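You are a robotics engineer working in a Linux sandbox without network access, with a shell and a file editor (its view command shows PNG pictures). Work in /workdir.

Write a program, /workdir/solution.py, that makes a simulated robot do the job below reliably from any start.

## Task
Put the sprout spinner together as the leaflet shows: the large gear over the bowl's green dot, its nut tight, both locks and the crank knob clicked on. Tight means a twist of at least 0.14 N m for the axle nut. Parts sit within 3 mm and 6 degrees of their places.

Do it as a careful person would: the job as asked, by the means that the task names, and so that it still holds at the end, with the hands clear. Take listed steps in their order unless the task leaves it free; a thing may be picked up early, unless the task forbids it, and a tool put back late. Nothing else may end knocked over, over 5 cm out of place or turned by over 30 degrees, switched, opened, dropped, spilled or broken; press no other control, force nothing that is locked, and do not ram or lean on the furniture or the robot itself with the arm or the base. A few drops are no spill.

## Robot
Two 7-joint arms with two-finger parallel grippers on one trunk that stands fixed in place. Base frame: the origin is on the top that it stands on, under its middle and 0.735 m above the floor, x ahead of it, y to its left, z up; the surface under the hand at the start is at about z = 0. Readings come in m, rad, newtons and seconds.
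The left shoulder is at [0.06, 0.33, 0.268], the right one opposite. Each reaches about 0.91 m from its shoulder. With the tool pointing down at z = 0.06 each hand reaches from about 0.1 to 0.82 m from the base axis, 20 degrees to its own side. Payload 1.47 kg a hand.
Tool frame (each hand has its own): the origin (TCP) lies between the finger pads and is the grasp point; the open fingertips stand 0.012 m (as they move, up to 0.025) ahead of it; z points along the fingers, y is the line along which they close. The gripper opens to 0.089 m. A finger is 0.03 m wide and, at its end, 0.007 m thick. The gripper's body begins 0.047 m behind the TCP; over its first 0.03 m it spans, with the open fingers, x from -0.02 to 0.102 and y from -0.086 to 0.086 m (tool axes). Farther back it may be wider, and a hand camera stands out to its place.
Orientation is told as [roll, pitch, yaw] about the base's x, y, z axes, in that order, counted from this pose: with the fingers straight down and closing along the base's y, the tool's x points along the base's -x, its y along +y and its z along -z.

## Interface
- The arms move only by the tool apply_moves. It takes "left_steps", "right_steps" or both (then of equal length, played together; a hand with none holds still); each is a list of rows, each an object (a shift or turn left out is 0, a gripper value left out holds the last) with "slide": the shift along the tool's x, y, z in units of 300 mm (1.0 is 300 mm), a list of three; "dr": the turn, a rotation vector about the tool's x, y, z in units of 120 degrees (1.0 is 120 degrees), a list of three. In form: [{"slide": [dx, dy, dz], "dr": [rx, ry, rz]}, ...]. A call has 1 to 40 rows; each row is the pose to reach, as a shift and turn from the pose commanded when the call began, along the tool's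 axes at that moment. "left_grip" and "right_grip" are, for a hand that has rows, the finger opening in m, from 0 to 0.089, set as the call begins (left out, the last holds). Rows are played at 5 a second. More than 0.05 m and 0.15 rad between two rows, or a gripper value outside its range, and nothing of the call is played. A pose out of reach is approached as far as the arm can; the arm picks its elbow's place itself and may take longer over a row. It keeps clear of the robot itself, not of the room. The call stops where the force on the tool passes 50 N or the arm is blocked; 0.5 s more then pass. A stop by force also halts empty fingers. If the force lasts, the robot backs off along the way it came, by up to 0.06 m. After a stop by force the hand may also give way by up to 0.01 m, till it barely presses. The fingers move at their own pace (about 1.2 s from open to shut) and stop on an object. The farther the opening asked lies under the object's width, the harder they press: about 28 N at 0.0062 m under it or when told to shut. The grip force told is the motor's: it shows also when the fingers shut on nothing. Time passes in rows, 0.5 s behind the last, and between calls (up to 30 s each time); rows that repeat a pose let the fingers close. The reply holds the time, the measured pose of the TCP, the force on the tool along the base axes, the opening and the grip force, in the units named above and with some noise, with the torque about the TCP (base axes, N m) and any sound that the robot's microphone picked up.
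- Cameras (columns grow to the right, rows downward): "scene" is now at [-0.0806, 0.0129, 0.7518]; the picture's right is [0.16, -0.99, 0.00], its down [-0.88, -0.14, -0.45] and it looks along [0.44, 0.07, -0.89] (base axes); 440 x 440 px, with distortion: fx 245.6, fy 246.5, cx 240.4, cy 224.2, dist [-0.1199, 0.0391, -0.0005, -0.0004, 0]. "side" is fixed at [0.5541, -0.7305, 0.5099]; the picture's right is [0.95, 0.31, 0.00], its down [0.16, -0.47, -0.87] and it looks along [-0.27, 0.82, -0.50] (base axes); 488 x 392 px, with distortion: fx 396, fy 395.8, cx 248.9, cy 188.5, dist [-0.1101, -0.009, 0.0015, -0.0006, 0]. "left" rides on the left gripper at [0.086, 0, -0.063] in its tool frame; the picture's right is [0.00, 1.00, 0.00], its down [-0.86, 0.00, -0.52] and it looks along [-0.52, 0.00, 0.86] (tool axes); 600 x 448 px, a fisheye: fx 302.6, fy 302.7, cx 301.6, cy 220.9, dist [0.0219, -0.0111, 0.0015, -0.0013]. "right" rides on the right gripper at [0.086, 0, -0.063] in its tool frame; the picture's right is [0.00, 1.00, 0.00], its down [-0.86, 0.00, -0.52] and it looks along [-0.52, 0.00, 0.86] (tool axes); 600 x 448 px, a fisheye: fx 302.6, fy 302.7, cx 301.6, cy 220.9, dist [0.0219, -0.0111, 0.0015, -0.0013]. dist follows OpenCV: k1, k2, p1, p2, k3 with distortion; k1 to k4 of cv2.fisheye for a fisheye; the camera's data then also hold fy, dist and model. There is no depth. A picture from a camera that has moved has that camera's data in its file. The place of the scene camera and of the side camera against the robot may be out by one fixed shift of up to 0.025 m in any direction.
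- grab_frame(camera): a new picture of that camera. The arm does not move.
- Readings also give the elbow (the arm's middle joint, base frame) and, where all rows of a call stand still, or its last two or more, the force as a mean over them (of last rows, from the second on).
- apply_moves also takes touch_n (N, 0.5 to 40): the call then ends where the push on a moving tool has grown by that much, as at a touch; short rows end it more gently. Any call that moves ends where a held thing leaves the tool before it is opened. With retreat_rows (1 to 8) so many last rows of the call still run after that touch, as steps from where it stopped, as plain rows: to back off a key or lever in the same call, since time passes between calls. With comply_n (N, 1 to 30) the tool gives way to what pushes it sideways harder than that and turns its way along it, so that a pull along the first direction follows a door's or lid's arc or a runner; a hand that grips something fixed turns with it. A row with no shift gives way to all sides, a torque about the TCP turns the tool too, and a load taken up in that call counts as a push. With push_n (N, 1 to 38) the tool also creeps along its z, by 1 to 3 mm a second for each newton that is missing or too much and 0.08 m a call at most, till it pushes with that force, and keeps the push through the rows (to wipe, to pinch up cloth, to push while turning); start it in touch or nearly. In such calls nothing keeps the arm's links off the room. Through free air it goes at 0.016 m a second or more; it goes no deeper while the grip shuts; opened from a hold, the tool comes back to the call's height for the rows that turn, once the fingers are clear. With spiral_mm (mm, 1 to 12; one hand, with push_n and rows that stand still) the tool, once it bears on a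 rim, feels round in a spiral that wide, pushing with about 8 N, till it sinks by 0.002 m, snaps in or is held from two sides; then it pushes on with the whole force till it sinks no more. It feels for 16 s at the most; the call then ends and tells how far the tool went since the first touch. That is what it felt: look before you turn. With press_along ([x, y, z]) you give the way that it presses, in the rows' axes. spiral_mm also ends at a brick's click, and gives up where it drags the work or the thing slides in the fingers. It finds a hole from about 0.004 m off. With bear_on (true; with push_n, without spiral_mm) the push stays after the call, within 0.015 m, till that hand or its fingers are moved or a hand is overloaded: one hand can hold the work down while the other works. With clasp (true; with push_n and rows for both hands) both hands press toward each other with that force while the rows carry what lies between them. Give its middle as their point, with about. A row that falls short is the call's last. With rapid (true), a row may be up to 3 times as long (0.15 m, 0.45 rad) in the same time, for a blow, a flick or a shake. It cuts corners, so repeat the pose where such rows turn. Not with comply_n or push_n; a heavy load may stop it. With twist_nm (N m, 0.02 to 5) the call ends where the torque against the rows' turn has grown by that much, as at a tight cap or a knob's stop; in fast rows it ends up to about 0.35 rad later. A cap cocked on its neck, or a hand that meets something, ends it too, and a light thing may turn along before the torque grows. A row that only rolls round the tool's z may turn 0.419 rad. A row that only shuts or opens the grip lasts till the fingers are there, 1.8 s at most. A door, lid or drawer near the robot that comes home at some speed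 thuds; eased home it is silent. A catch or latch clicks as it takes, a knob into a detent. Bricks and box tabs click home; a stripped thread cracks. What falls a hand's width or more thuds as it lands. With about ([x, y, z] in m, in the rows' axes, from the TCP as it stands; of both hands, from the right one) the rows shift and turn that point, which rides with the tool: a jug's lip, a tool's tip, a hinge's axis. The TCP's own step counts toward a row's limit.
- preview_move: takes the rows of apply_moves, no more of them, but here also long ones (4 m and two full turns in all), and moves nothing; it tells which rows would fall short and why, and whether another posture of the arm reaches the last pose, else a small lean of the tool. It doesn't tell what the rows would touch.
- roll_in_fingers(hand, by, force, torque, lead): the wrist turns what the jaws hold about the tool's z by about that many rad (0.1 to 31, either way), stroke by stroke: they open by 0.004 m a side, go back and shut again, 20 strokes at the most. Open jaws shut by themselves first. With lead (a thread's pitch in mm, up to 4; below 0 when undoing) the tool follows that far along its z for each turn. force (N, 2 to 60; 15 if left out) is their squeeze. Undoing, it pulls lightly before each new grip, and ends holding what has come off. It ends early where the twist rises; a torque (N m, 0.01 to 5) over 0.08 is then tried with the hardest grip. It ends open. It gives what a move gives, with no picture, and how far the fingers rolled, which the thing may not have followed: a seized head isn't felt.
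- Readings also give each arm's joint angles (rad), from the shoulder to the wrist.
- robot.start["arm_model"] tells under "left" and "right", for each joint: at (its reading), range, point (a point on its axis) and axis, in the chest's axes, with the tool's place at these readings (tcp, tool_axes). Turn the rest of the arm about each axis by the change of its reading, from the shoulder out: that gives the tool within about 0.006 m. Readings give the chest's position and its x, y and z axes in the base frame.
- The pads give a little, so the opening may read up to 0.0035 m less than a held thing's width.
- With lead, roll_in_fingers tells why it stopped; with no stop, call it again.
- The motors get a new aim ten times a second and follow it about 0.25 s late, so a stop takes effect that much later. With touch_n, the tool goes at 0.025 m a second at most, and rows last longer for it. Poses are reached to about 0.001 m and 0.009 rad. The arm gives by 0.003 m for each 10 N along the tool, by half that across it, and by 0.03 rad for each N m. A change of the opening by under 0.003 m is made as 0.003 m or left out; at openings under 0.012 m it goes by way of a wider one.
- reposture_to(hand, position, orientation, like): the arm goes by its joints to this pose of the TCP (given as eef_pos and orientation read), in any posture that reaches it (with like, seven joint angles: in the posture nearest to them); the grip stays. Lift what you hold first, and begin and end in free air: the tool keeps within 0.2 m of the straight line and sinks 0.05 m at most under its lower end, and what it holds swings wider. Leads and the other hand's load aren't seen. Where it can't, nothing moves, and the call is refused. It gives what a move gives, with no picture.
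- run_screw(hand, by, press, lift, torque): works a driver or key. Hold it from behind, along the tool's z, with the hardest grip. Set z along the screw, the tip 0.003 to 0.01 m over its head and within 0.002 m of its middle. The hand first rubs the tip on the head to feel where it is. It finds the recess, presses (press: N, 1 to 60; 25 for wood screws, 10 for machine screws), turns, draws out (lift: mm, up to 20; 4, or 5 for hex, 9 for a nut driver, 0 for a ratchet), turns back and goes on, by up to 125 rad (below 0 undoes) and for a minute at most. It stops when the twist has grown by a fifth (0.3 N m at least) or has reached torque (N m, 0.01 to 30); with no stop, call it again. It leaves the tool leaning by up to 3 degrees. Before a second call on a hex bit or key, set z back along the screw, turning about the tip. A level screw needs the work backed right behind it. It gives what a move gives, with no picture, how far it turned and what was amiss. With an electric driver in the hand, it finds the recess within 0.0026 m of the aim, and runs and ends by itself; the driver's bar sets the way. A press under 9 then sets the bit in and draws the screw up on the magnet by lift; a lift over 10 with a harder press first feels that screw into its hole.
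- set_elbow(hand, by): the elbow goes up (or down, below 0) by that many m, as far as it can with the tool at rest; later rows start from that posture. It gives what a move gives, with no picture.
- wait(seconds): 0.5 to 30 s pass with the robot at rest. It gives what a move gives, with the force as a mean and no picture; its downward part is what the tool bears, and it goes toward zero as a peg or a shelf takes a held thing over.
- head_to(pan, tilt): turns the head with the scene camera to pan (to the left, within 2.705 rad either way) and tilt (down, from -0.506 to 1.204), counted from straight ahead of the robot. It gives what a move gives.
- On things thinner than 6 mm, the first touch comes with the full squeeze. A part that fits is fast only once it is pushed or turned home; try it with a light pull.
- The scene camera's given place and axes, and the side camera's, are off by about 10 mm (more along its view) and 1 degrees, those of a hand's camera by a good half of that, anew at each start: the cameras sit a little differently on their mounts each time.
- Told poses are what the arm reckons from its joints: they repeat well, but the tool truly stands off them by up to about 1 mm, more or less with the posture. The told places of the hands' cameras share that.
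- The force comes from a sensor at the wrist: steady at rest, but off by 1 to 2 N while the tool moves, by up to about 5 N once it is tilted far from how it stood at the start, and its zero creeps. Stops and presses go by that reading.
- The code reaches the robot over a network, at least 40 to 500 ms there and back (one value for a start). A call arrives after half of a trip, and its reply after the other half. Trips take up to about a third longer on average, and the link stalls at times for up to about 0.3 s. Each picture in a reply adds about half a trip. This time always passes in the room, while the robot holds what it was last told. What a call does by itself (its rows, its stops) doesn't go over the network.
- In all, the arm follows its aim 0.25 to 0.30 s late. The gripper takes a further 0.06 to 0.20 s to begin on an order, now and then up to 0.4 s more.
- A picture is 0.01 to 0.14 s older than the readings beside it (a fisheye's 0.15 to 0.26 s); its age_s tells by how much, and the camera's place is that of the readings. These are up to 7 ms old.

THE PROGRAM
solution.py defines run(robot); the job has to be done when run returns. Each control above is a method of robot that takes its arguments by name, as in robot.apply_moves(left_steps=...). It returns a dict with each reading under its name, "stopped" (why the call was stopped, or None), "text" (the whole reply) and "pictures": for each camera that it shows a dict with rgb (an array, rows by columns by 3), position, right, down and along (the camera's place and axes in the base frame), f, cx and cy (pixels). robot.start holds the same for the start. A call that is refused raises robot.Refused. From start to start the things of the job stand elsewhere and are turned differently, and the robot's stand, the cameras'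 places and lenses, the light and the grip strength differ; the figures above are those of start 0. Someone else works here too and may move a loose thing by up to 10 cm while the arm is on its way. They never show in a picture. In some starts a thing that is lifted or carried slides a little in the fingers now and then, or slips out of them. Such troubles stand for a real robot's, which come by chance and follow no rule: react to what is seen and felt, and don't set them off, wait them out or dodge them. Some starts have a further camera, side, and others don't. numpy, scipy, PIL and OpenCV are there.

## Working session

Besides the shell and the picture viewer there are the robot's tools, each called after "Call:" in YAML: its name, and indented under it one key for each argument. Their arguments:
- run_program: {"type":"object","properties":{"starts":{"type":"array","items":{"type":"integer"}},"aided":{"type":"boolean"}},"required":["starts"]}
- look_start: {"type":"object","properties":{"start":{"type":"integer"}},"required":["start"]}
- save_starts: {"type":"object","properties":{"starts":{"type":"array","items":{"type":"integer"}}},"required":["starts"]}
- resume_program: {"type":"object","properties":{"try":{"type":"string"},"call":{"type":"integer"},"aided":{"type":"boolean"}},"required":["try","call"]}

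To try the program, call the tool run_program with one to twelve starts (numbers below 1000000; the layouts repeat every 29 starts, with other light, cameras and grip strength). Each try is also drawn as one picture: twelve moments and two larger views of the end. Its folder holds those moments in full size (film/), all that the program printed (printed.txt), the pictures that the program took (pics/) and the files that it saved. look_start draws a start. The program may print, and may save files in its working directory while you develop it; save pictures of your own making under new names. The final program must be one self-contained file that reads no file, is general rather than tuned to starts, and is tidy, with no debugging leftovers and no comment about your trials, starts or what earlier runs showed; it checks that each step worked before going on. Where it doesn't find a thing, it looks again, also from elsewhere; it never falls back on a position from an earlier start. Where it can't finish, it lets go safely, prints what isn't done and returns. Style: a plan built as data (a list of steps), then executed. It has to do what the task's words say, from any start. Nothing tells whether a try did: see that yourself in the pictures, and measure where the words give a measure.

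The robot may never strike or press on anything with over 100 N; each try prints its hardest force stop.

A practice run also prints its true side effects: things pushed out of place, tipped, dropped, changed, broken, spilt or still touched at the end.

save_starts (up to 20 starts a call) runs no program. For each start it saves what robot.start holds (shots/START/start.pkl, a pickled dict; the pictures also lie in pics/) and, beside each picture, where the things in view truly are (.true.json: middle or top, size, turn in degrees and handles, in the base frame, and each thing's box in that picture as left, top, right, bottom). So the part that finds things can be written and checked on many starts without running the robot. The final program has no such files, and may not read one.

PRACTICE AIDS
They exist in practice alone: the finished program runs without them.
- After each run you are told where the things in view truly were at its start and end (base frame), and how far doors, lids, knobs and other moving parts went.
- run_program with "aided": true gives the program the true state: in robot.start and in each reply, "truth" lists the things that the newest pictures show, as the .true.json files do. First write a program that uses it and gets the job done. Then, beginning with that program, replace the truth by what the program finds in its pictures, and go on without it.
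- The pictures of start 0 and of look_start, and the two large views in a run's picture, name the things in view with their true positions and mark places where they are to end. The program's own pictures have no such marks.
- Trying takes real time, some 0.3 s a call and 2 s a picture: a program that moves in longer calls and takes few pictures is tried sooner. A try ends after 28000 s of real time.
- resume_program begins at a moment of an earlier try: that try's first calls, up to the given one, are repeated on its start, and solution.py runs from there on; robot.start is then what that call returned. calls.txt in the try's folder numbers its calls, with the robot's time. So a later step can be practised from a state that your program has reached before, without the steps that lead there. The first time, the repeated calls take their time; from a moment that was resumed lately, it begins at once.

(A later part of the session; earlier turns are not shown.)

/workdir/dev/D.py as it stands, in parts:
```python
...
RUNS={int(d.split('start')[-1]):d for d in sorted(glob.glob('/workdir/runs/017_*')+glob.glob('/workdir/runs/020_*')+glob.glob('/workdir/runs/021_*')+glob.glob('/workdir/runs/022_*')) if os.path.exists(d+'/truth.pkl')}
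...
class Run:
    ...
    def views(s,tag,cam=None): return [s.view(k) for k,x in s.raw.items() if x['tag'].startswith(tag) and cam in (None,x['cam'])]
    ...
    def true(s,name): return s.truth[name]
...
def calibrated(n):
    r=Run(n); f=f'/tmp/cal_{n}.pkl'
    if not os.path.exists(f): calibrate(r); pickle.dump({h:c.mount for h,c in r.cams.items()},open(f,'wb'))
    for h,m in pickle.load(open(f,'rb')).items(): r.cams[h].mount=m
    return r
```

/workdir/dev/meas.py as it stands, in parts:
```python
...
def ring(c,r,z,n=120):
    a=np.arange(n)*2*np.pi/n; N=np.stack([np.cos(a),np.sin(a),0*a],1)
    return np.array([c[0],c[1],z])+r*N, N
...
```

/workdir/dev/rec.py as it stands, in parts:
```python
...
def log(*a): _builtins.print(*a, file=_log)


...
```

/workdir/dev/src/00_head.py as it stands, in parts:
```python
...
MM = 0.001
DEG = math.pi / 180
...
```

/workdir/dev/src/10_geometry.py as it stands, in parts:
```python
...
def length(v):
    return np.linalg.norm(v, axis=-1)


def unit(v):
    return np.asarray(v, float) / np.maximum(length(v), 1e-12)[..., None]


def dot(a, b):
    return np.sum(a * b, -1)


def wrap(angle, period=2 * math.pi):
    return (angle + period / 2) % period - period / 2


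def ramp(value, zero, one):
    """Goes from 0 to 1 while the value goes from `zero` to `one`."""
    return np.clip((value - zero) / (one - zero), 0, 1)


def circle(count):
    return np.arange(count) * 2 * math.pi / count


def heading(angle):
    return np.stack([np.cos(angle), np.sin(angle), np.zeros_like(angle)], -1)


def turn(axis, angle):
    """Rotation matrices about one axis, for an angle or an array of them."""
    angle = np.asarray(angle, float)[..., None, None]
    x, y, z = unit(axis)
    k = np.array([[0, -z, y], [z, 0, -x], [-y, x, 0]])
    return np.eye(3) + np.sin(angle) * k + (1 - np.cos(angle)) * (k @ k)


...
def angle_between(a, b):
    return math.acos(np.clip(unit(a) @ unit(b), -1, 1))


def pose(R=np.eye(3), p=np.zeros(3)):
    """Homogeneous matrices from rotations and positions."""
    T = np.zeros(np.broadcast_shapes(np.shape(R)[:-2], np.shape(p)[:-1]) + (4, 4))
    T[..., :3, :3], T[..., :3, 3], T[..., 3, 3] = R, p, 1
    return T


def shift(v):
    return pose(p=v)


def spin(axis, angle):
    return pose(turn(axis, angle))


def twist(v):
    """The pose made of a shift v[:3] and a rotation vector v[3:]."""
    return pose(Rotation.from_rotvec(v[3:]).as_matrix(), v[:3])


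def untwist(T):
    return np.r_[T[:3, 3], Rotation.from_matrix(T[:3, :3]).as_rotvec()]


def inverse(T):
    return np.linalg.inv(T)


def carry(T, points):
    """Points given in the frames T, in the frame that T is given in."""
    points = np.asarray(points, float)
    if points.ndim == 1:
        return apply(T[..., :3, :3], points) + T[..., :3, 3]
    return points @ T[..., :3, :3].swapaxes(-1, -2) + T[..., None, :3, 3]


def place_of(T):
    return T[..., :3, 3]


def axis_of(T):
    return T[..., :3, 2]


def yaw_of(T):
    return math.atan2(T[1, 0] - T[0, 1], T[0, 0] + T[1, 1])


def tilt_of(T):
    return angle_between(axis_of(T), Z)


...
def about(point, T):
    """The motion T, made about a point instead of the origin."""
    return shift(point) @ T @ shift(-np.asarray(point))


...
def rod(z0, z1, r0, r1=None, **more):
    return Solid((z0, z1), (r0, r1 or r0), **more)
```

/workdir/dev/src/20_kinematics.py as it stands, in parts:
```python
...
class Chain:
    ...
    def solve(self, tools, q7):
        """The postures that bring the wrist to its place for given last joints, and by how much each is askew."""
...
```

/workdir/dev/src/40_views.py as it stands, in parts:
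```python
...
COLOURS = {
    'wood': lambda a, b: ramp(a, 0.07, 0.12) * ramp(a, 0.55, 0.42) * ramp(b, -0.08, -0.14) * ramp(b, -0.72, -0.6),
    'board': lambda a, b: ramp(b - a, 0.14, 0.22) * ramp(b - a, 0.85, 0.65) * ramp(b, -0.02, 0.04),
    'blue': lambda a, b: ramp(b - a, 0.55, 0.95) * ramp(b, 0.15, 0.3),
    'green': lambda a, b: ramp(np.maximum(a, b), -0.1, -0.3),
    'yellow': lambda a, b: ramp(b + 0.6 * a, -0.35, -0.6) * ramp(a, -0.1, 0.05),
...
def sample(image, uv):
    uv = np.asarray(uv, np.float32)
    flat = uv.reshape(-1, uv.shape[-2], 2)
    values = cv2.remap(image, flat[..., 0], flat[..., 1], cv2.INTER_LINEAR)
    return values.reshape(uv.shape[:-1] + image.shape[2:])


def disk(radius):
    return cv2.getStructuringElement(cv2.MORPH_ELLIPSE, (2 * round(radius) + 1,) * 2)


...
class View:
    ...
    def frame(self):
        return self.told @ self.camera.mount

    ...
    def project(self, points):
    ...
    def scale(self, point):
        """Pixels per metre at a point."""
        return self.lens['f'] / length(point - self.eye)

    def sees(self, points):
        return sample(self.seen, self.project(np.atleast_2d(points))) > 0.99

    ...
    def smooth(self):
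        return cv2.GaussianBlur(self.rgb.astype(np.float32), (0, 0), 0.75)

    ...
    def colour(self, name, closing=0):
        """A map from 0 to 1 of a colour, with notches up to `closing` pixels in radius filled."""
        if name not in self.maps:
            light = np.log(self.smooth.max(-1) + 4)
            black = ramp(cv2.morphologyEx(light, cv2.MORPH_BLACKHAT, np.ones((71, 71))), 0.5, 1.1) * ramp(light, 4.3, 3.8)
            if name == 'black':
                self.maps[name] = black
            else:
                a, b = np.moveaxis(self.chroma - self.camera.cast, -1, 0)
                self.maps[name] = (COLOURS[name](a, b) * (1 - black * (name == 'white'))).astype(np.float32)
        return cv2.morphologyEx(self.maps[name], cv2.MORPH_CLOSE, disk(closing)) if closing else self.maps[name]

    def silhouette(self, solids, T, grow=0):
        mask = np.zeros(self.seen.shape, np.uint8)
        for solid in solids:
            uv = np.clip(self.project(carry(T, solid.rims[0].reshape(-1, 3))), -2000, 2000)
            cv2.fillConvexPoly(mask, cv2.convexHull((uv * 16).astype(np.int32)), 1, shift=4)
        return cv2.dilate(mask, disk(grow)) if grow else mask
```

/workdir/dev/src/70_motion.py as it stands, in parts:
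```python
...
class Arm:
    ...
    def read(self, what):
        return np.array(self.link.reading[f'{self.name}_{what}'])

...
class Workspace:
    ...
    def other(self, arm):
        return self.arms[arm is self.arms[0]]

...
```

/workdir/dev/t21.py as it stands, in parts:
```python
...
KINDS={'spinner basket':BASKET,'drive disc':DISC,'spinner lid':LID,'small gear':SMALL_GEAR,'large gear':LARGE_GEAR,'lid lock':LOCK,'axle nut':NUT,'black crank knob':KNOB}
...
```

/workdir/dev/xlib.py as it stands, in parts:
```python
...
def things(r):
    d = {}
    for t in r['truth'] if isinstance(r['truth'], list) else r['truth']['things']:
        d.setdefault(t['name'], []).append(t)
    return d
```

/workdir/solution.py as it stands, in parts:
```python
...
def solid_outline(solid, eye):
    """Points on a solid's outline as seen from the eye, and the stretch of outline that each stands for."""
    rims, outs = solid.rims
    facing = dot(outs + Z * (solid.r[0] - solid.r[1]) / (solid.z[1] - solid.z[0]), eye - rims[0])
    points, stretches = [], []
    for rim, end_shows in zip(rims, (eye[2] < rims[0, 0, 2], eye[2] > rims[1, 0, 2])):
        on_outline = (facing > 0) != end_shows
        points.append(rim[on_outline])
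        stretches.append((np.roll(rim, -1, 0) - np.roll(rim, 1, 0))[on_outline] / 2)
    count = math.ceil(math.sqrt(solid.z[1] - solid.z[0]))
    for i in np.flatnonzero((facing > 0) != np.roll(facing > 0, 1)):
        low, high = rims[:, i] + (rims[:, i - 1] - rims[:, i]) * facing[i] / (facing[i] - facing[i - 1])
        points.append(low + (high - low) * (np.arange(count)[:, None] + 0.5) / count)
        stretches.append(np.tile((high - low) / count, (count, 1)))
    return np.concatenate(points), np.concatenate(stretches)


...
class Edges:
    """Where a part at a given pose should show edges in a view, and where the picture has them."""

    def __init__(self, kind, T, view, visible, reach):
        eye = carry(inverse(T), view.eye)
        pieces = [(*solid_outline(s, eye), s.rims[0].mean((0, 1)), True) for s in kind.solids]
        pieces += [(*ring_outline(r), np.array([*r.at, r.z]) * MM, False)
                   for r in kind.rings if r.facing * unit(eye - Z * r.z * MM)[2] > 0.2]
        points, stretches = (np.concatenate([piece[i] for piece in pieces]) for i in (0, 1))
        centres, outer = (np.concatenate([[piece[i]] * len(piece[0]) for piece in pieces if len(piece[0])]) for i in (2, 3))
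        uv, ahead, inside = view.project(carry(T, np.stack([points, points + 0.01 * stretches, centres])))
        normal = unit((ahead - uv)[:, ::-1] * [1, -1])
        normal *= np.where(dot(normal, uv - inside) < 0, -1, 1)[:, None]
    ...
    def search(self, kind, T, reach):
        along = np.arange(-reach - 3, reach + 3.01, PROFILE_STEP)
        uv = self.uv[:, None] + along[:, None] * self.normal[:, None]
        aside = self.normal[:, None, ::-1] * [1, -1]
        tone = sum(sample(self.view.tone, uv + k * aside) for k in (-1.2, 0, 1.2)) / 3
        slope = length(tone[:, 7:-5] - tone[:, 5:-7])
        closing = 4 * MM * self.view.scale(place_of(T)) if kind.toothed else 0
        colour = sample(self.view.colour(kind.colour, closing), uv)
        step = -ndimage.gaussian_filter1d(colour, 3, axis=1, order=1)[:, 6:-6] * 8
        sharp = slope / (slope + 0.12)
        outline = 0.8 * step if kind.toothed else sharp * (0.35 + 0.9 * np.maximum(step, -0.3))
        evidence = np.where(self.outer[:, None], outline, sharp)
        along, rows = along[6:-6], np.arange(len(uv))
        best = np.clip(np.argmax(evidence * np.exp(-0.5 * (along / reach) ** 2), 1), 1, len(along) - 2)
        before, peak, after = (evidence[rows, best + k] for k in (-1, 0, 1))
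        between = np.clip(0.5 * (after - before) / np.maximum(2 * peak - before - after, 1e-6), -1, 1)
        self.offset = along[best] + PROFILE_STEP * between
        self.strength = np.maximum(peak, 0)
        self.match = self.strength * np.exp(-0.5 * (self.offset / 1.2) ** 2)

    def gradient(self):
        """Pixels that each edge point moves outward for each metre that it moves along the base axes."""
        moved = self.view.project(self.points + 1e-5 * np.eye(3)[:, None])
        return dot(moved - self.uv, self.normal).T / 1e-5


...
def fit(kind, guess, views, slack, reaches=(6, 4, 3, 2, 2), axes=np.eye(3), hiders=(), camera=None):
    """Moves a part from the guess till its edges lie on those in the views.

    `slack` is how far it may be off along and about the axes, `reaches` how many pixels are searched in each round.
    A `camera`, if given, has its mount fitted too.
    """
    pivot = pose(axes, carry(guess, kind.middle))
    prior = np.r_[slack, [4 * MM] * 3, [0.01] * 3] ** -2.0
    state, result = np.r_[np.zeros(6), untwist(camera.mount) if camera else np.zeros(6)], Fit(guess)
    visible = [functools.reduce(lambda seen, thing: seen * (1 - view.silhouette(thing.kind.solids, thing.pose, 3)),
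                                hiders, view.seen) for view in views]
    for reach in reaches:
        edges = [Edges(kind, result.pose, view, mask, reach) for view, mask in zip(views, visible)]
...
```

View /workdir/view/m.png

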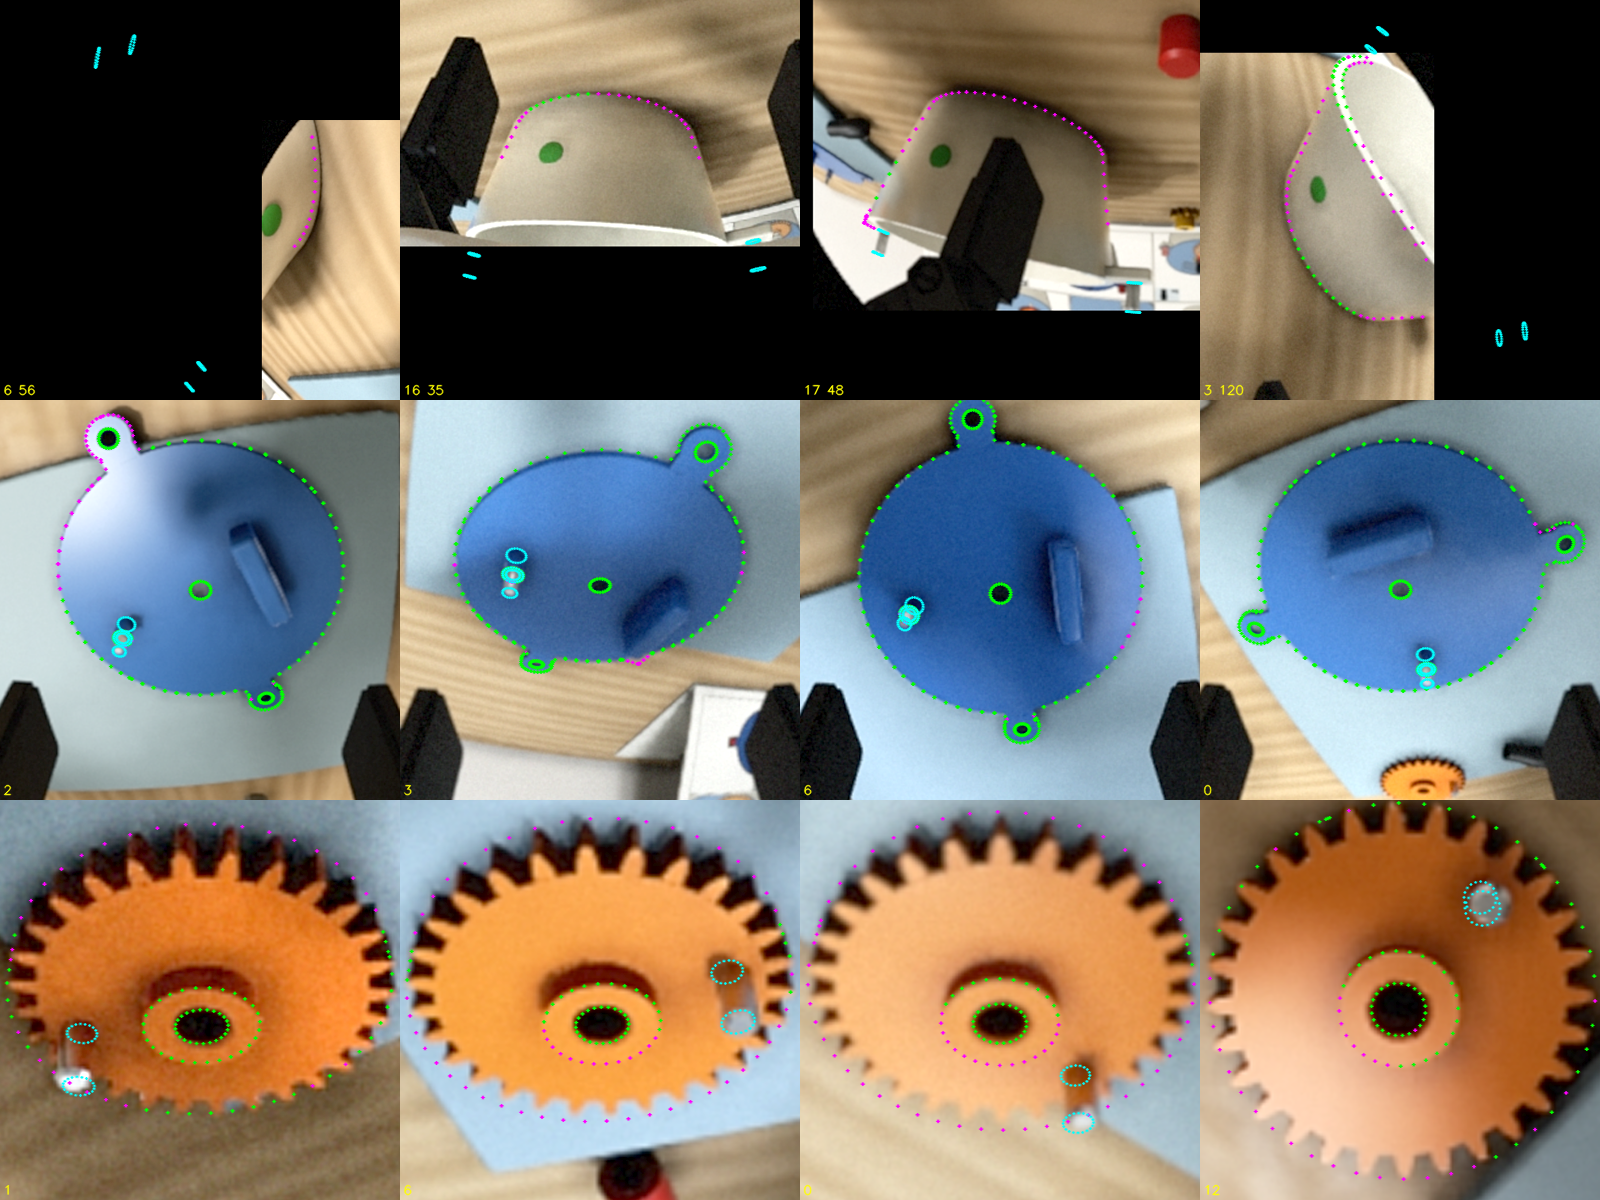

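```bash
cd /workdir/dev; cat > src/30_parts.py <<'E'
# ---------------------------------------------------------------- the parts

@dataclass(frozen=True)
class Ring:
    """A level circular edge, in millimetres, notched to some `depth` if it has `teeth`."""
    z: float
    r: float
    at: tuple = (0, 0)
    teeth: int = 0
    depth: float = 0

    @property
    def centre(self):
        return np.array([*self.at, self.z]) * MM

    @functools.cached_property
    def outline(self):
        """Points on the edge, and the stretch of edge that each stands for."""
        if self.teeth:
            angles = (np.arange(self.teeth)[:, None] + [-0.35, -0.25, -0.1, 0.1, 0.25, 0.35]).ravel() / self.teeth
            radii = self.r - self.depth * np.tile([1, 0.55, 0, 0, 0.55, 1], self.teeth)
        else:
            angles = np.linspace(0, 1, 4 * math.ceil(2 + 1.5 * math.sqrt(self.r)), endpoint=False)
            radii = np.full(len(angles), self.r)
        corners = self.centre + radii[:, None] * heading(2 * math.pi * angles) * MM
        stretches = np.roll(corners, -1, 0) - corners
        return corners + stretches / 2 * bool(self.teeth), stretches


@dataclass(frozen=True, eq=False)
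class Kind:
    """The shape of a part, upright as in the finished spinner, with the origin in the middle of its foot.

    `mark` is a spot of another colour (x, y, z, radius) that tells which way the part is turned.
    """
    name: str
    colour: str
    solids: tuple
    rings: tuple = ()
    metal: tuple = ()
    mark: tuple = None
    eared: bool = False

    @functools.cached_property
    def skin(self):
        """Points on the part's edges, as balls without a size."""
        points = np.concatenate([s.rims[0].reshape(-1, 3) for s in self.solids + self.metal])
        return np.c_[points, np.zeros(len(points))]

    @functools.cached_property
    def height(self):
        return max(s.z[1] for s in self.solids) * MM

    @functools.cached_property
    def middle(self):
        return Z * self.height / 2

    @functools.cached_property
    def radius(self):
        return max(max(s.r) for s in self.solids) * MM

    @functools.cached_property
    def extent(self):
        return length(self.skin[:, :3] - self.middle).max()

    @property
    def small(self):
        return self.radius < 0.02

    @property
    def teeth(self):
        return max([ring.teeth for ring in self.rings], default=0)

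    def distance(self, points):
        return np.min([s.distance(points) for s in self.solids + self.metal], 0)

    def shows(self, points, eye):
        """Which points on the part the part itself does not hide from the eye."""
        steps = np.array([2.5, 5, 9, 14, 22])[:, None, None] * MM
        return (self.distance(points + steps * unit(eye - points)) > -0.4 * MM).all(0)


EARS = ((92, 0), (-92, 0))
AXLE = (0, -48)
CRANK = (25, 0)

BOWL = Kind('bowl', 'white',
            (rod(0, 85.5, 64, 79, wall=5.3), *[rod(79.5, 85.5, 0.5, at=(x, 0), core=(12, 11)) for x in (-90, 90)]),
            rings=(Ring(85.5, 79), Ring(85.5, 73.7)),
            metal=tuple(rod(85.5, 103, 3.75, at=ear) for ear in EARS), mark=(0, -72, 44, 8), eared=True)
BASKET = Kind('basket', 'green', (rod(0, 60, 56, 67, wall=4), rod(0, 4, 56), rod(0, 20, 8.8), rod(20, 26, 4.3)),
              rings=(Ring(60, 67), Ring(60, 63.3), Ring(20, 9)))
DISC = Kind('drive disc', 'white', (rod(6, 10, 67), rod(0, 6, 60), rod(10, 20, 7.5)),
            rings=(Ring(9.8, 67), Ring(45.8, 4.7)), metal=(rod(20, 46, 4.6),))
LID = Kind('lid', 'blue',
           (rod(0, 2.4, 79), rod(2.4, 4, 79, 77.6), rod(4, 29, 1, at=(0, 33), core=(24, 5)),
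            *[rod(0, 4, 11, at=ear) for ear in EARS], rod(0, 4, 0.5, core=(88, 8.5))),
           rings=(Ring(4, 5.5), *[Ring(4, 4.7, ear) for ear in EARS]),
           metal=(rod(4, 17.5, 5, at=AXLE), rod(17.5, 29, 3.4, at=AXLE)), mark=(*AXLE, 25, 3.6), eared=True)
LOCK = Kind('lock', 'red', (rod(0, 18, 9), rod(18, 20, 9, 7.3)),
            rings=(Ring(18, 9), Ring(20, 7.3), Ring(0, 9), Ring(0, 4.5)))
SMALL_GEAR = Kind('small gear', 'yellow', (rod(0, 8, 14.5), rod(8, 19, 9.4)),
                  rings=(Ring(19, 9.4), Ring(19, 4.5), Ring(0, 5), Ring(8, 15, teeth=10, depth=5.4),
                         Ring(0, 15, teeth=10, depth=5.4)))
LARGE_GEAR = Kind('large gear', 'orange', (rod(0, 8, 37), rod(8, 14, 11)),
                  rings=(Ring(14, 11), Ring(14, 5), Ring(0, 5.5), Ring(8, 37.3, teeth=28, depth=5.2),
                         Ring(0, 37.3, teeth=28, depth=5.2)),
                  metal=(rod(8, 21, 3, at=CRANK),), mark=(*CRANK, 20.5, 3))
NUT = Kind('nut', 'white', (rod(12, 24.3, 12.3), rod(24.3, 26, 12.3, 11), rod(0, 12, 6.75)),
           rings=(Ring(24.3, 12.3), Ring(12, 12.3), Ring(0, 6.75), Ring(0, 3.6)))
KNOB = Kind('knob', 'black', (rod(0, 10, 6.75), rod(10, 28, 6.75, 9.3), rod(28, 39, 9.3, 9.5), rod(39, 44, 9.5, 6.5)))


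@dataclass(eq=False)
class Thing:
    kind: Kind
    pose: np.ndarray

    @property
    def middle(self):
        return carry(self.pose, self.kind.middle)

    @property
    def bottom(self):
        return carry(self.pose, self.kind.skin[:, :3])[:, 2].min()
E
cat > src/50_fitting.py <<'E'
# ---------------------------------------------------------------- fitting shapes to pictures

PROFILE_STEP = 0.5
NO_EDGE = 0.3
COARSE, FINE = (10, 7, 5), (3, 2, 2, 1.5)


def solid_outline(solid, eye):
    """Points on a solid's outline as seen from the eye, and the stretch of outline that each stands for."""
    rims, outs = solid.rims
    facing = dot(outs + Z * (solid.r[0] - solid.r[1]) / (solid.z[1] - solid.z[0]), eye - rims[0])
    points, stretches = [], []
    for rim, end_shows in zip(rims, (eye[2] < rims[0, 0, 2], eye[2] > rims[1, 0, 2])):
        on_outline = (facing > 0) != end_shows
        points.append(rim[on_outline])
        stretches.append((np.roll(rim, -1, 0) - np.roll(rim, 1, 0))[on_outline] / 2)
    count = math.ceil(math.sqrt(solid.z[1] - solid.z[0]))
    for i in np.flatnonzero((facing > 0) != np.roll(facing > 0, 1)):
        low, high = rims[:, i] + (rims[:, i - 1] - rims[:, i]) * facing[i] / (facing[i] - facing[i - 1])
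        points.append(low + (high - low) * (np.arange(count)[:, None] + 0.5) / count)
        stretches.append(np.tile((high - low) / count, (count, 1)))
    return np.concatenate(points), np.concatenate(stretches)


class Edges:
    """Where a part at a given pose should show edges in a view, and where the picture has them.

    A wide search takes only the outline. A narrow one adds the rings, with real teeth in place of a gear's outline.
    """

    def __init__(self, kind, T, view, visible, reach):
        eye = carry(inverse(T), view.eye)
        rings = [ring for ring in kind.rings if reach <= 4 and (
            not ring.teeth or reach <= 3 and unit(eye - ring.centre)[2] * (1 if ring.z else -1) > 0.45)]
        solids = kind.solids[any(ring.teeth for ring in rings):]
        pieces = [(*solid_outline(s, eye), s.rims[0].mean((0, 1)), True) for s in solids]
        pieces += [(*ring.outline, ring.centre, False) for ring in rings]
        points, stretches = (np.concatenate([piece[i] for piece in pieces]) for i in (0, 1))
        centres, outer = (np.repeat([piece[i] for piece in pieces], [len(piece[0]) for piece in pieces], 0) for i in (2, 3))
        uv, ahead, inside = view.project(carry(T, np.stack([points, points + 0.01 * stretches, centres])))
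        normal = unit((ahead - uv)[:, ::-1] * [1, -1])
        normal *= np.where(dot(normal, uv - inside) < 0, -1, 1)[:, None]
        shows = sample(view.silhouette(kind.solids, T), uv + 2 * normal) == 0
        shows[~outer] = kind.shows(points[~outer], eye)
        keep = shows & (sample(visible, uv) > 0.99)
        self.view, self.points = view, carry(T, points[keep])
        self.uv, self.normal, self.outer = uv[keep], normal[keep], outer[keep]
        self.pixels, self.expected = 100 * length(ahead - uv)[keep], 100 * length(ahead - uv)[shows].sum()
        if keep.any():
            self.search(kind, T, reach)

    def search(self, kind, T, reach):
        along = np.arange(-reach - 3, reach + 3.01, PROFILE_STEP)
        uv = self.uv[:, None] + along[:, None] * self.normal[:, None]
        aside = self.normal[:, None, ::-1] * [1, -1]
        rgb = sum(sample(self.view.smooth, uv + k * aside) for k in (-1.2, 0, 1.2)) / 3
        slope = length(rgb[:, 7:-5] - rgb[:, 5:-7]) / (rgb.mean((1, 2))[:, None] + 30)
        closing = round(4 * MM * self.view.scale(place_of(T))) if kind.teeth else 0
        colour = sample(self.view.colour(kind.colour, closing), uv)
        step = -ndimage.gaussian_filter1d(colour, 3, axis=1, order=1)[:, 6:-6] * 8
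        sharp = slope / (slope + 0.12)
        outline = 0.8 * step if kind.teeth else sharp * (0.35 + 0.9 * np.maximum(step, -0.3))
        signal = np.where(self.outer[:, None] & bool(kind.teeth), step, slope)
        evidence = np.where(self.outer[:, None], outline, sharp) * (signal >= ndimage.maximum_filter1d(signal, 3, axis=1))
        along, rows = along[6:-6], np.arange(len(uv))
        best = np.clip(np.argmax(evidence * np.exp(-0.5 * (along / reach) ** 2), 1), 1, len(along) - 2)
        before, peak, after = (signal[rows, best + k] for k in (-1, 0, 1))
        between = np.clip(0.5 * (after - before) / np.maximum(2 * peak - before - after, 1e-6), -1, 1)
        self.offset = along[best] + PROFILE_STEP * between
        self.strength = np.maximum(evidence[rows, best], 0)
        self.match = self.strength * np.exp(-0.5 * (self.offset / 1.2) ** 2)

    def gradient(self):
        """Pixels that each edge point moves outward for each metre that it moves along the base axes."""
        moved = self.view.project(self.points + 1e-5 * np.eye(3)[:, None])
        return dot(moved - self.uv, self.normal).T / 1e-5


@dataclass
class Fit:
    pose: np.ndarray
    quality: float = 0.0
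    score: float = -math.inf
    share_seen: float = 0.0


def slack(across, up=0.0, tilt=0.0, yaw=0.0):
    """How far a guess may be off, in millimetres and degrees."""
    return np.array([across * MM, across * MM, up * MM, tilt * DEG, tilt * DEG, yaw * DEG]) + 1e-6


def fit(kind, guess, views, leeway, reaches=COARSE + FINE, hiders=(), camera=None):
    """Moves a part from the guess till its edges lie on those in the views.

    `reaches` are the pixels searched in each round. A `camera`, if given, has its mount fitted too.
    """
    pivot = carry(guess, kind.middle)
    prior = np.r_[leeway, [4 * MM] * 3, [0.01] * 3] ** -2.0
    state, result = np.r_[np.zeros(6), untwist(camera.mount) if camera else np.zeros(6)], Fit(guess)
    visible = [view.visible(hiders) for view in views]
    for reach in reaches:
        edges = [Edges(kind, result.pose, view, mask, reach) for view, mask in zip(views, visible)]
        found = [e for e in edges if len(e.points)]
        if not found:
            return Fit(guess)
        jacobian = []
        for e in found:
            g, axes = e.gradient(), e.view.frame[:3, :3]
            own = np.c_[g, np.cross(e.points - carry(result.pose, kind.middle), g)]
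            mount = -np.c_[g @ axes, np.cross(e.points - e.view.eye, g) @ axes]
            jacobian.append(np.c_[own, mount * (e.view.camera is camera)])
        jacobian = np.concatenate(jacobian)
        offset, strength, pixels, match = (np.concatenate([getattr(e, name) for e in found])
                                           for name in ('offset', 'strength', 'pixels', 'match'))
        change = np.zeros(12)
        for spread in (reach, reach / 2.5, reach / 5):
            weight = strength ** 2 * pixels / 3 / (1 + ((offset - jacobian @ change) / spread) ** 2)
            change = np.linalg.solve(jacobian.T * weight @ jacobian + np.diag(prior),
                                     jacobian.T * weight @ offset - prior * state)
        state += change
        if camera:
            camera.mount = twist(state[6:])
        result = Fit(about(pivot, twist(state[:6])) @ guess, match @ pixels / pixels.sum(),
                     (match - NO_EDGE) @ pixels, pixels.sum() / sum(e.expected for e in edges))
    return result


def mark_contrast(kind, T, view):
    """How much the colour where the part's mark should be differs from that round it."""
    centre, radius = np.array(kind.mark[:3]) * MM, kind.mark[3] * MM
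    if not (view.sees(carry(T, centre))[0] and kind.shows(centre[None], carry(inverse(T), view.eye))[0]):
        return 0.0
    around = heading(circle(12))[:, :2] * radius * view.scale(carry(T, centre))
    inner, outer = (np.median(sample(view.chroma, view.project(carry(T, centre)) + k * around), 0) for k in (0.4, 2))
    return length(inner - outer)


def turned_to_mark(kind, T, views):
    """Of the turns of a part that look alike but for its mark, the one that shows the mark, and how plainly."""
    turns = T @ spin(Z, circle(kind.teeth or 2))
    contrast = [sum(mark_contrast(kind, option, view) for view in views) for option in turns]
    return turns[np.argmax(contrast)], np.diff(np.sort(contrast))[-1]


def turned_to_ears(kind, T, views):
    angles = circle(180)
    points = carry(T, 0.093 * heading(angles) + Z * kind.rings[0].z * MM)
    colour = sum(sample(view.colour(kind.colour) * view.seen, view.project(points)) for view in views)
    colour = ndimage.gaussian_filter1d(colour, 2, mode='wrap')
    return T @ spin(Z, angles[np.argmax(colour * np.roll(colour, 90))])


def turned_to_teeth(kind, T, views, hiders):
    turns = T @ spin(Z, circle(5) / kind.teeth)
    return max((fit(kind, option, views, slack(1, 1, 2, 2), (3, 2), hiders) for option in turns), key=lambda f: f.score).pose
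E
python3 - <<'E'
p='src/40_views.py'; s=open(p).read()
s=s.replace("""        if name not in self.maps:
            light = np.log(self.smooth.max(-1) + 4)
            black = ramp(cv2.morphologyEx(light, cv2.MORPH_BLACKHAT, np.ones((71, 71))), 0.5, 1.1) * ramp(light, 4.3, 3.8)
            if name == 'black':
                self.maps[name] = black
            else:
                a, b = np.moveaxis(self.chroma - self.camera.cast, -1, 0)
                self.maps[name] = (COLOURS[name](a, b) * (1 - black * (name == 'white'))).astype(np.float32)
        return cv2.morphologyEx(self.maps[name], cv2.MORPH_CLOSE, disk(closing)) if closing else self.maps[name]
""","""        if (name, closing) not in self.maps:
            if closing:
                share = cv2.morphologyEx(self.colour(name), cv2.MORPH_CLOSE, disk(closing))
            elif name == 'black':
                light = np.log(self.smooth.max(-1) + 4)
                share = ramp(cv2.morphologyEx(light, cv2.MORPH_BLACKHAT, np.ones((71, 71))), 0.5, 1.1) * ramp(light, 4.3, 3.8)
            elif name == 'bare':
                share = np.maximum(self.colour('wood'), self.colour('board'))
            else:
                share = COLOURS[name](*np.moveaxis(self.chroma - self.camera.cast, -1, 0))
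                share *= 1 - self.colour('black') * (name == 'white')
            self.maps[name, closing] = share.astype(np.float32)
        return self.maps[name, closing]
""")
s+='''
    def visible(self, hiders):
        """A map of the pixels that show neither the robot nor any of these things."""
        visible = self.seen.copy()
        for thing in hiders:
            visible[self.silhouette(thing.kind.solids + thing.kind.metal, thing.pose, 2) > 0] = 0
        return visible
'''
open(p,'w').write(s)
E
cat > src/55_finding.py <<'E'
# ---------------------------------------------------------------- finding parts

SEARCH_CELL = 0.004
BOARD_TOP = 0.01


def search_grid(low, high, z):
    xs, ys = (np.arange(a, b, SEARCH_CELL) for a, b in zip(low[:2], high[:2]))
    return np.stack(np.broadcast_arrays(xs[:, None], ys, z), -1)


def disk_mean(image, inner, outer):
    """The mean of a map on the search grid over a ring round each cell."""
    steps = np.arange(-math.ceil(outer / SEARCH_CELL), math.ceil(outer / SEARCH_CELL) + 1) * SEARCH_CELL
    radii = np.hypot(steps[:, None], steps)
    kernel = ((radii >= inner) & (radii <= outer)).astype(np.float32)
    return cv2.filter2D(image, -1, kernel / kernel.sum(), borderType=cv2.BORDER_CONSTANT)


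def sightings(kind, views, low, high, hiders=(), height=None):
    """Places that show a patch of the part's colour and size on bare table, as (likeness, place), the best first."""
    grid = search_grid(low, high, height or (0.015 if kind.height < 0.05 else 0.8 * kind.height))
    outside = kind.extent + 3 * MM if kind.small else kind.radius + 0.01
    total, weights = 0, 0
    for view in views:
        uv = view.project(grid)
        visible = sample(view.visible(hiders), uv)
        own, bare = (sample(view.colour(name), uv) * visible for name in (kind.colour, 'bare'))
        seen, seen_around = disk_mean(visible, 0, 0.85 * kind.radius), disk_mean(visible, outside, outside + 0.012) + 1e-3
        inside = disk_mean(own, 0, 0.85 * kind.radius) / np.maximum(seen, 0.5)
        own, bare = (disk_mean(share, outside, outside + 0.012) / seen_around for share in (own, bare))
        weight = seen * (0.4 / length(grid - view.eye)) ** 4
        total += weight * inside * (1 - own) * (0.15 + 0.85 * bare ** 2)
        weights += weight
    likeness = ndimage.gaussian_filter(total / (weights + 0.05), 0.7)
    peaks = (likeness == ndimage.maximum_filter(likeness, round(2 * kind.extent / SEARCH_CELL))) & (likeness > 0.03)
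    return sorted(zip(likeness[peaks], grid[peaks]), key=lambda sighting: -sighting[0])


def find_boards(views, low, high):
    grid = search_grid(low, high, BOARD_TOP)
    total, weights = 0, 0
    for view in views:
        uv = view.project(grid)
        board, wood, seen = (sample(image, uv) for image in (view.colour('board'), view.colour('wood'), view.seen))
        weight = seen * (0.4 / length(grid - view.eye)) ** 4
        total, weights = total + weight * board, weights + weight * np.maximum(wood + board, 0.6)
    patches = cv2.morphologyEx(np.uint8(total / (weights + 0.02) > 0.5), cv2.MORPH_OPEN, disk(2))
    boards = []
    for outline in cv2.findContours(cv2.morphologyEx(patches, cv2.MORPH_CLOSE, disk(8)), cv2.RETR_EXTERNAL,
                                    cv2.CHAIN_APPROX_SIMPLE)[0]:
        if cv2.contourArea(outline) * SEARCH_CELL ** 2 > 0.02:
            centre, size, angle = cv2.minAreaRect(outline[..., ::-1].copy())
            shape = rod(0, BOARD_TOP / MM, 0.5, core=tuple((np.array(size) + 1) * SEARCH_CELL / MM / 2))
            boards.append(Thing(Kind('board', 'board', (shape,)),
                                pose(turn(Z, angle * DEG), np.r_[low[:2] + np.array(centre) * SEARCH_CELL, 0])))
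    return boards


def board_distance(boards, places):
    """How far places lie outside the nearest board; less than zero on one."""
    distance = np.full(np.shape(places)[:-1], np.inf)
    for board in boards:
        shape = board.kind.solids[0]
        beyond = abs(carry(inverse(board.pose), places)[..., :2]) - np.array(shape.core) * MM
        distance = np.minimum(distance, length(np.maximum(beyond, 0)) + np.minimum(beyond.max(-1), 0))
    return distance


def ground_at(boards, places):
    return BOARD_TOP * (board_distance(boards, places) < 0)


def resting_pose(kind, R, place, ground):
    """The part, turned by R, with its middle over the place and its lowest point on the ground."""
    T = pose(R, place - R @ kind.middle)
    return shift(Z * (ground - Thing(kind, T).bottom)) @ T


def attitude(tilt, azimuth):
    return turn(Z, azimuth) @ turn(Y, tilt)


def settled(kind, T, boards):
    """The pose on level ground that a fitted pose stands for, or None if the part leans on something."""
    thing, tilt = Thing(kind, T), tilt_of(T)
    rest = round(tilt / (math.pi / 2)) * math.pi / 2
    by_edge = abs(board_distance(boards, thing.middle)) < kind.extent + 4 * MM
    allowed = (5 if by_edge else 14) * DEG if kind.small else (1.5 if by_edge else 3) * DEG
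    level = about(thing.middle, spin(np.cross(Z, axis_of(T)), rest - tilt)) @ T
    ground = min((0, BOARD_TOP), key=lambda z: abs(Thing(kind, level).bottom - z))
    if abs(rest - tilt) < allowed and abs(Thing(kind, level).bottom - ground) < 4 * MM:
        return resting_pose(kind, level[:3, :3], thing.middle, ground)
    return None


def refine(kind, T, views, boards, hiders=()):
    """A close fit from a rough one, with the part turned the right way about its axis."""
    if kind.eared:
        T = fit(kind, turned_to_ears(kind, T, views), views, slack(5, 4, 4, 4), (5, 4), hiders).pose
    if kind.teeth:
        T = turned_to_teeth(kind, fit(kind, T, views, slack(3, 3, 8), (4, 4), hiders).pose, views, hiders)
    found = fit(kind, T, views, slack(3, 3, 10, 10), FINE, hiders)
    level = settled(kind, found.pose, boards)
    if level is not None:
        resting = fit(kind, level, views, slack(3, 0, 0, 10), FINE[1:], hiders)
        found = resting if resting.quality > 0.8 * found.quality else found
    if kind.mark:
        found.pose = turned_to_mark(kind, found.pose, views)[0]
    return found


def recognise(kind, place, views, boards, hiders=()):
    """Fits of a part near a place, one for each way in which it might lie there, the best first."""
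    ways = [(0, 0), (180, 0)] if kind is not BOWL else [(0, 0)]
    if kind.small:
        ways += [(tilt, azimuth) for tilt, step in ((45, 60), (90, 45), (135, 60)) for azimuth in range(0, 360, step)]
    rough = []
    for tilt, azimuth in ways:
        guess = resting_pose(kind, attitude(tilt * DEG, azimuth * DEG), place, ground_at(boards, place))
        if kind.eared:
            guess = turned_to_ears(kind, guess, views)
        leeway = slack(6, 3, 15, 15) if kind.small else slack(10, 4, 5, 5)
        rough.append(fit(kind, guess, views, leeway, (8, 5, 4) if kind.small else (16, 12, 8, 6, 4), hiders))
    distinct = []
    for option in sorted(rough, key=lambda f: -f.score):
        if all(angle_between(axis_of(option.pose), axis_of(other.pose)) > 25 * DEG for other in distinct):
            distinct.append(option)
    return sorted((refine(kind, option.pose, views, boards, hiders) for option in distinct[:4]), key=lambda f: -f.score)
E
cat > t24.py <<'E'
from t21 import *
KINDS['spinner bowl']=BOWL
LOW,HIGH=np.array([.04,-1.05]),np.array([.62,1.05])
if __name__=='__main__':
  for n in RUNS:
    r=calibrated(n); t0=time.time(); vs=r.survey; out=[]; tr=r.view(min(r.raw)).truth
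    B=find_boards(vs,LOW,HIGH); be=[]
    for b in B:
        t=min(r.true('spinner parts board'),key=lambda t:length(np.array(t['centre'])-place_of(b.pose)))
        be.append((np.round((place_of(b.pose)-t['centre'])[:2]*1000).tolist(),np.round(np.sort(b.kind.solids[0].core)*2-[270,300]).tolist(),round(wrap(yaw_of(b.pose)/DEG-t['yaw'],90),1)))
    for name,k in KINDS.items():
        S=sightings(k,vs,LOW,HIGH); m=2 if k is LOCK else 1
        good=[i for i,(l,p) in enumerate(S) if any(length((p-t['centre'])[:2])<.012+.2*k.radius for t in r.true(name))]
        bad=[l for i,(l,p) in enumerate(S) if i not in good]
        out.append(f"{k.name[:6]} {'!' if good[:m]!=list(range(m)) else ''}{','.join(f'{S[i][0]:.2f}' for i in good)}/{max(bad,default=0):.2f}")
    print(n,' '.join(out),be,round(time.time()-t0,1))
E
rm -f /tmp/cal_*; python3 t24.py
```

```text
1 basket 0.68/0.00 drive  0.84/0.41 lid 0.84/0.05 small  0.73/0.11 large  0.43/0.00 lock 0.78,0.39/0.03 nut 0.69/0.35 knob 0.89/0.62 bowl !0.60/0.61 [([-2.0, -2.0], [-2.0, -4.0], 0.0), ([-0.0, -1.0], [3.0, -1.0], 0.1)] 1.5
2 basket 0.59/0.00 drive  0.89/0.36 lid 0.82/0.10 small  0.77/0.09 large  0.44/0.07 lock 0.79,0.71/0.03 nut 0.83/0.37 knob 0.78/0.71 bowl !0.47/0.62 [([-2.0, 2.0], [-2.0, -4.0], 0.0), ([-1.0, 1.0], [3.0, 2.0], 0.2)] 1.8
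3 basket 0.69/0.00 drive  0.90/0.36 lid 0.79/0.09 small  0.69/0.19 large  0.51/0.00 lock 0.75,0.30/0.00 nut 0.88/0.35 knob !0.53/0.64 bowl !0.58/0.67 [([-0.0, 2.0], [-2.0, -4.0], 0.0), ([-0.0, -1.0], [1.0, 1.0], 0.1)] 1.7
6 basket 0.52/0.00 drive  0.91/0.40 lid 0.81/0.13 small  0.78/0.09 large  0.84/0.03 lock 0.71,0.61/0.03 nut 0.83/0.36 knob 0.79/0.57 bowl !0.53/0.64 [([-0.0, -2.0], [6.0, 1.0], -0.1), ([-1.0, 2.0], [2.0, 2.0], -0.4)] 1.8
0 basket 0.71/0.00 drive  0.94/0.39 lid 0.79/0.10 small  0.61/0.07 large  0.36/0.07 lock 0.82,0.75/0.05 nut 0.90/0.35 knob 0.73/0.68 bowl !0.52/0.70 [([-0.0, -0.0], [2.0, 0.0], 0.0), ([-0.0, 1.0], [-0.0, 0.0], -0.0)] 1.4
11 basket 0.79/0.00 drive  0.89/0.37 lid 0.81/0.16 small  0.68/0.19 large  0.50/0.04 lock 0.80,0.73/0.05 nut 0.86/0.38 knob !0.67/0.70 bowl !0.58/0.65 [([-1.0, -0.0], [2.0, -2.0], -0.0), ([0.0, -0.0], [-2.0, 0.0], 0.0)] 1.5
12 basket 0.73/0.00 drive  0.92/0.43 lid 0.78/0.10 small  0.60/0.17 large  0.87/0.00 lock 0.79,0.67/0.00 nut 0.89/0.36 knob 0.79/0.60 bowl !0.56/0.70 [([-0.0, -0.0], [2.0, 0.0], 0.0), ([-1.0, 1.0], [2.0, -1.0], 0.0)] 1.6
16 basket 0.57/0.00 drive  0.87/0.37 lid 0.81/0.10 small  0.55/0.14 large  0.72/0.03 lock 0.77,0.76/0.04 nut 0.79/0.36 knob 0.72/0.63 bowl !0.61/0.77 [([0.0, 0.0], [4.0, 0.0], -0.3), ([0.0, 1.0], [4.0, 1.0], 0.4)] 1.6
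17 basket 0.72/0.00 drive  0.88/0.35 lid 0.79/0.08 small  0.81/0.08 large  0.49/0.00 lock 0.82,0.71/0.03 nut 0.49/0.34 knob 0.67/0.53 bowl !0.53/0.63 [([-0.0, 2.0], [-2.0, -0.0], 0.0), ([-1.0, -2.0], [5.0, 2.0], 0.1)] 1.6
22 basket 0.59/0.00 drive  0.91/0.34 lid 0.81/0.09 small  0.71/0.04 large  0.34/0.00 lock 0.77,0.61/0.00 nut 0.55/0.29 knob !0.46/0.46 bowl !0.56/0.68 [([-2.0, 0.0], [5.0, 4.0], 0.3), ([-3.0, -1.0], [4.0, 2.0], -0.0)] 1.6
23 basket 0.76/0.00 drive  0.92/0.32 lid 0.82/0.09 small  0.73/0.11 large  0.58/0.04 lock 0.77,0.61/0.03 nut 0.87/0.36 knob 0.71/0.60 bowl !0.50/0.66 [([-1.0, -1.0], [4.0, 1.0], 0.6), ([0.0, 0.0], [4.0, 1.0], -0.3)] 1.5
4 basket 0.60/0.00 drive  0.91/0.33 lid 0.79/0.08 small  0.72/0.12 large  0.36/0.03 lock 0.82,0.77/0.03 nut 0.85/0.29 knob 0.82/0.56 bowl !0.57/0.65 [([-1.0, 1.0], [3.0, 4.0], -0.2), ([-1.0, -0.0], [4.0, -0.0], 0.0)] 1.6
5 basket 0.70/0.00 drive  0.93/0.37 lid 0.78/0.10 small  0.74/0.10 large  0.67/0.03 lock 0.62,0.55/0.04 nut 0.87/0.36 knob 0.77/0.63 bowl !0.58/0.72 [([-4.0, 0.0], [2.0, 0.0], 0.0), ([-3.0, -1.0], [5.0, -0.0], 0.3)] 1.6
7 basket 0.75/0.00 drive  0.93/0.45 lid 0.82/0.10 small  0.71/0.18 large  0.30/0.04 lock 0.79,0.78/0.03 nut 0.83/0.34 knob 0.86/0.56 bowl !0.57/0.67 [([-2.0, -0.0], [2.0, -4.0], 0.0), ([0.0, 1.0], [2.0, -0.0], -0.5)] 1.7
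9 basket 0.71/0.00 drive  0.67/0.36 lid 0.76/0.06 small  0.55/0.16 large  0.50/0.04 lock 0.71,0.70/0.04 nut !0.32/0.39 knob 0.67/0.61 bowl 0.52/0.49 [([-0.0, -2.0], [-2.0, 0.0], 0.0), ([-0.0, 2.0], [-2.0, 0.0], 0.0)] 1.5
```

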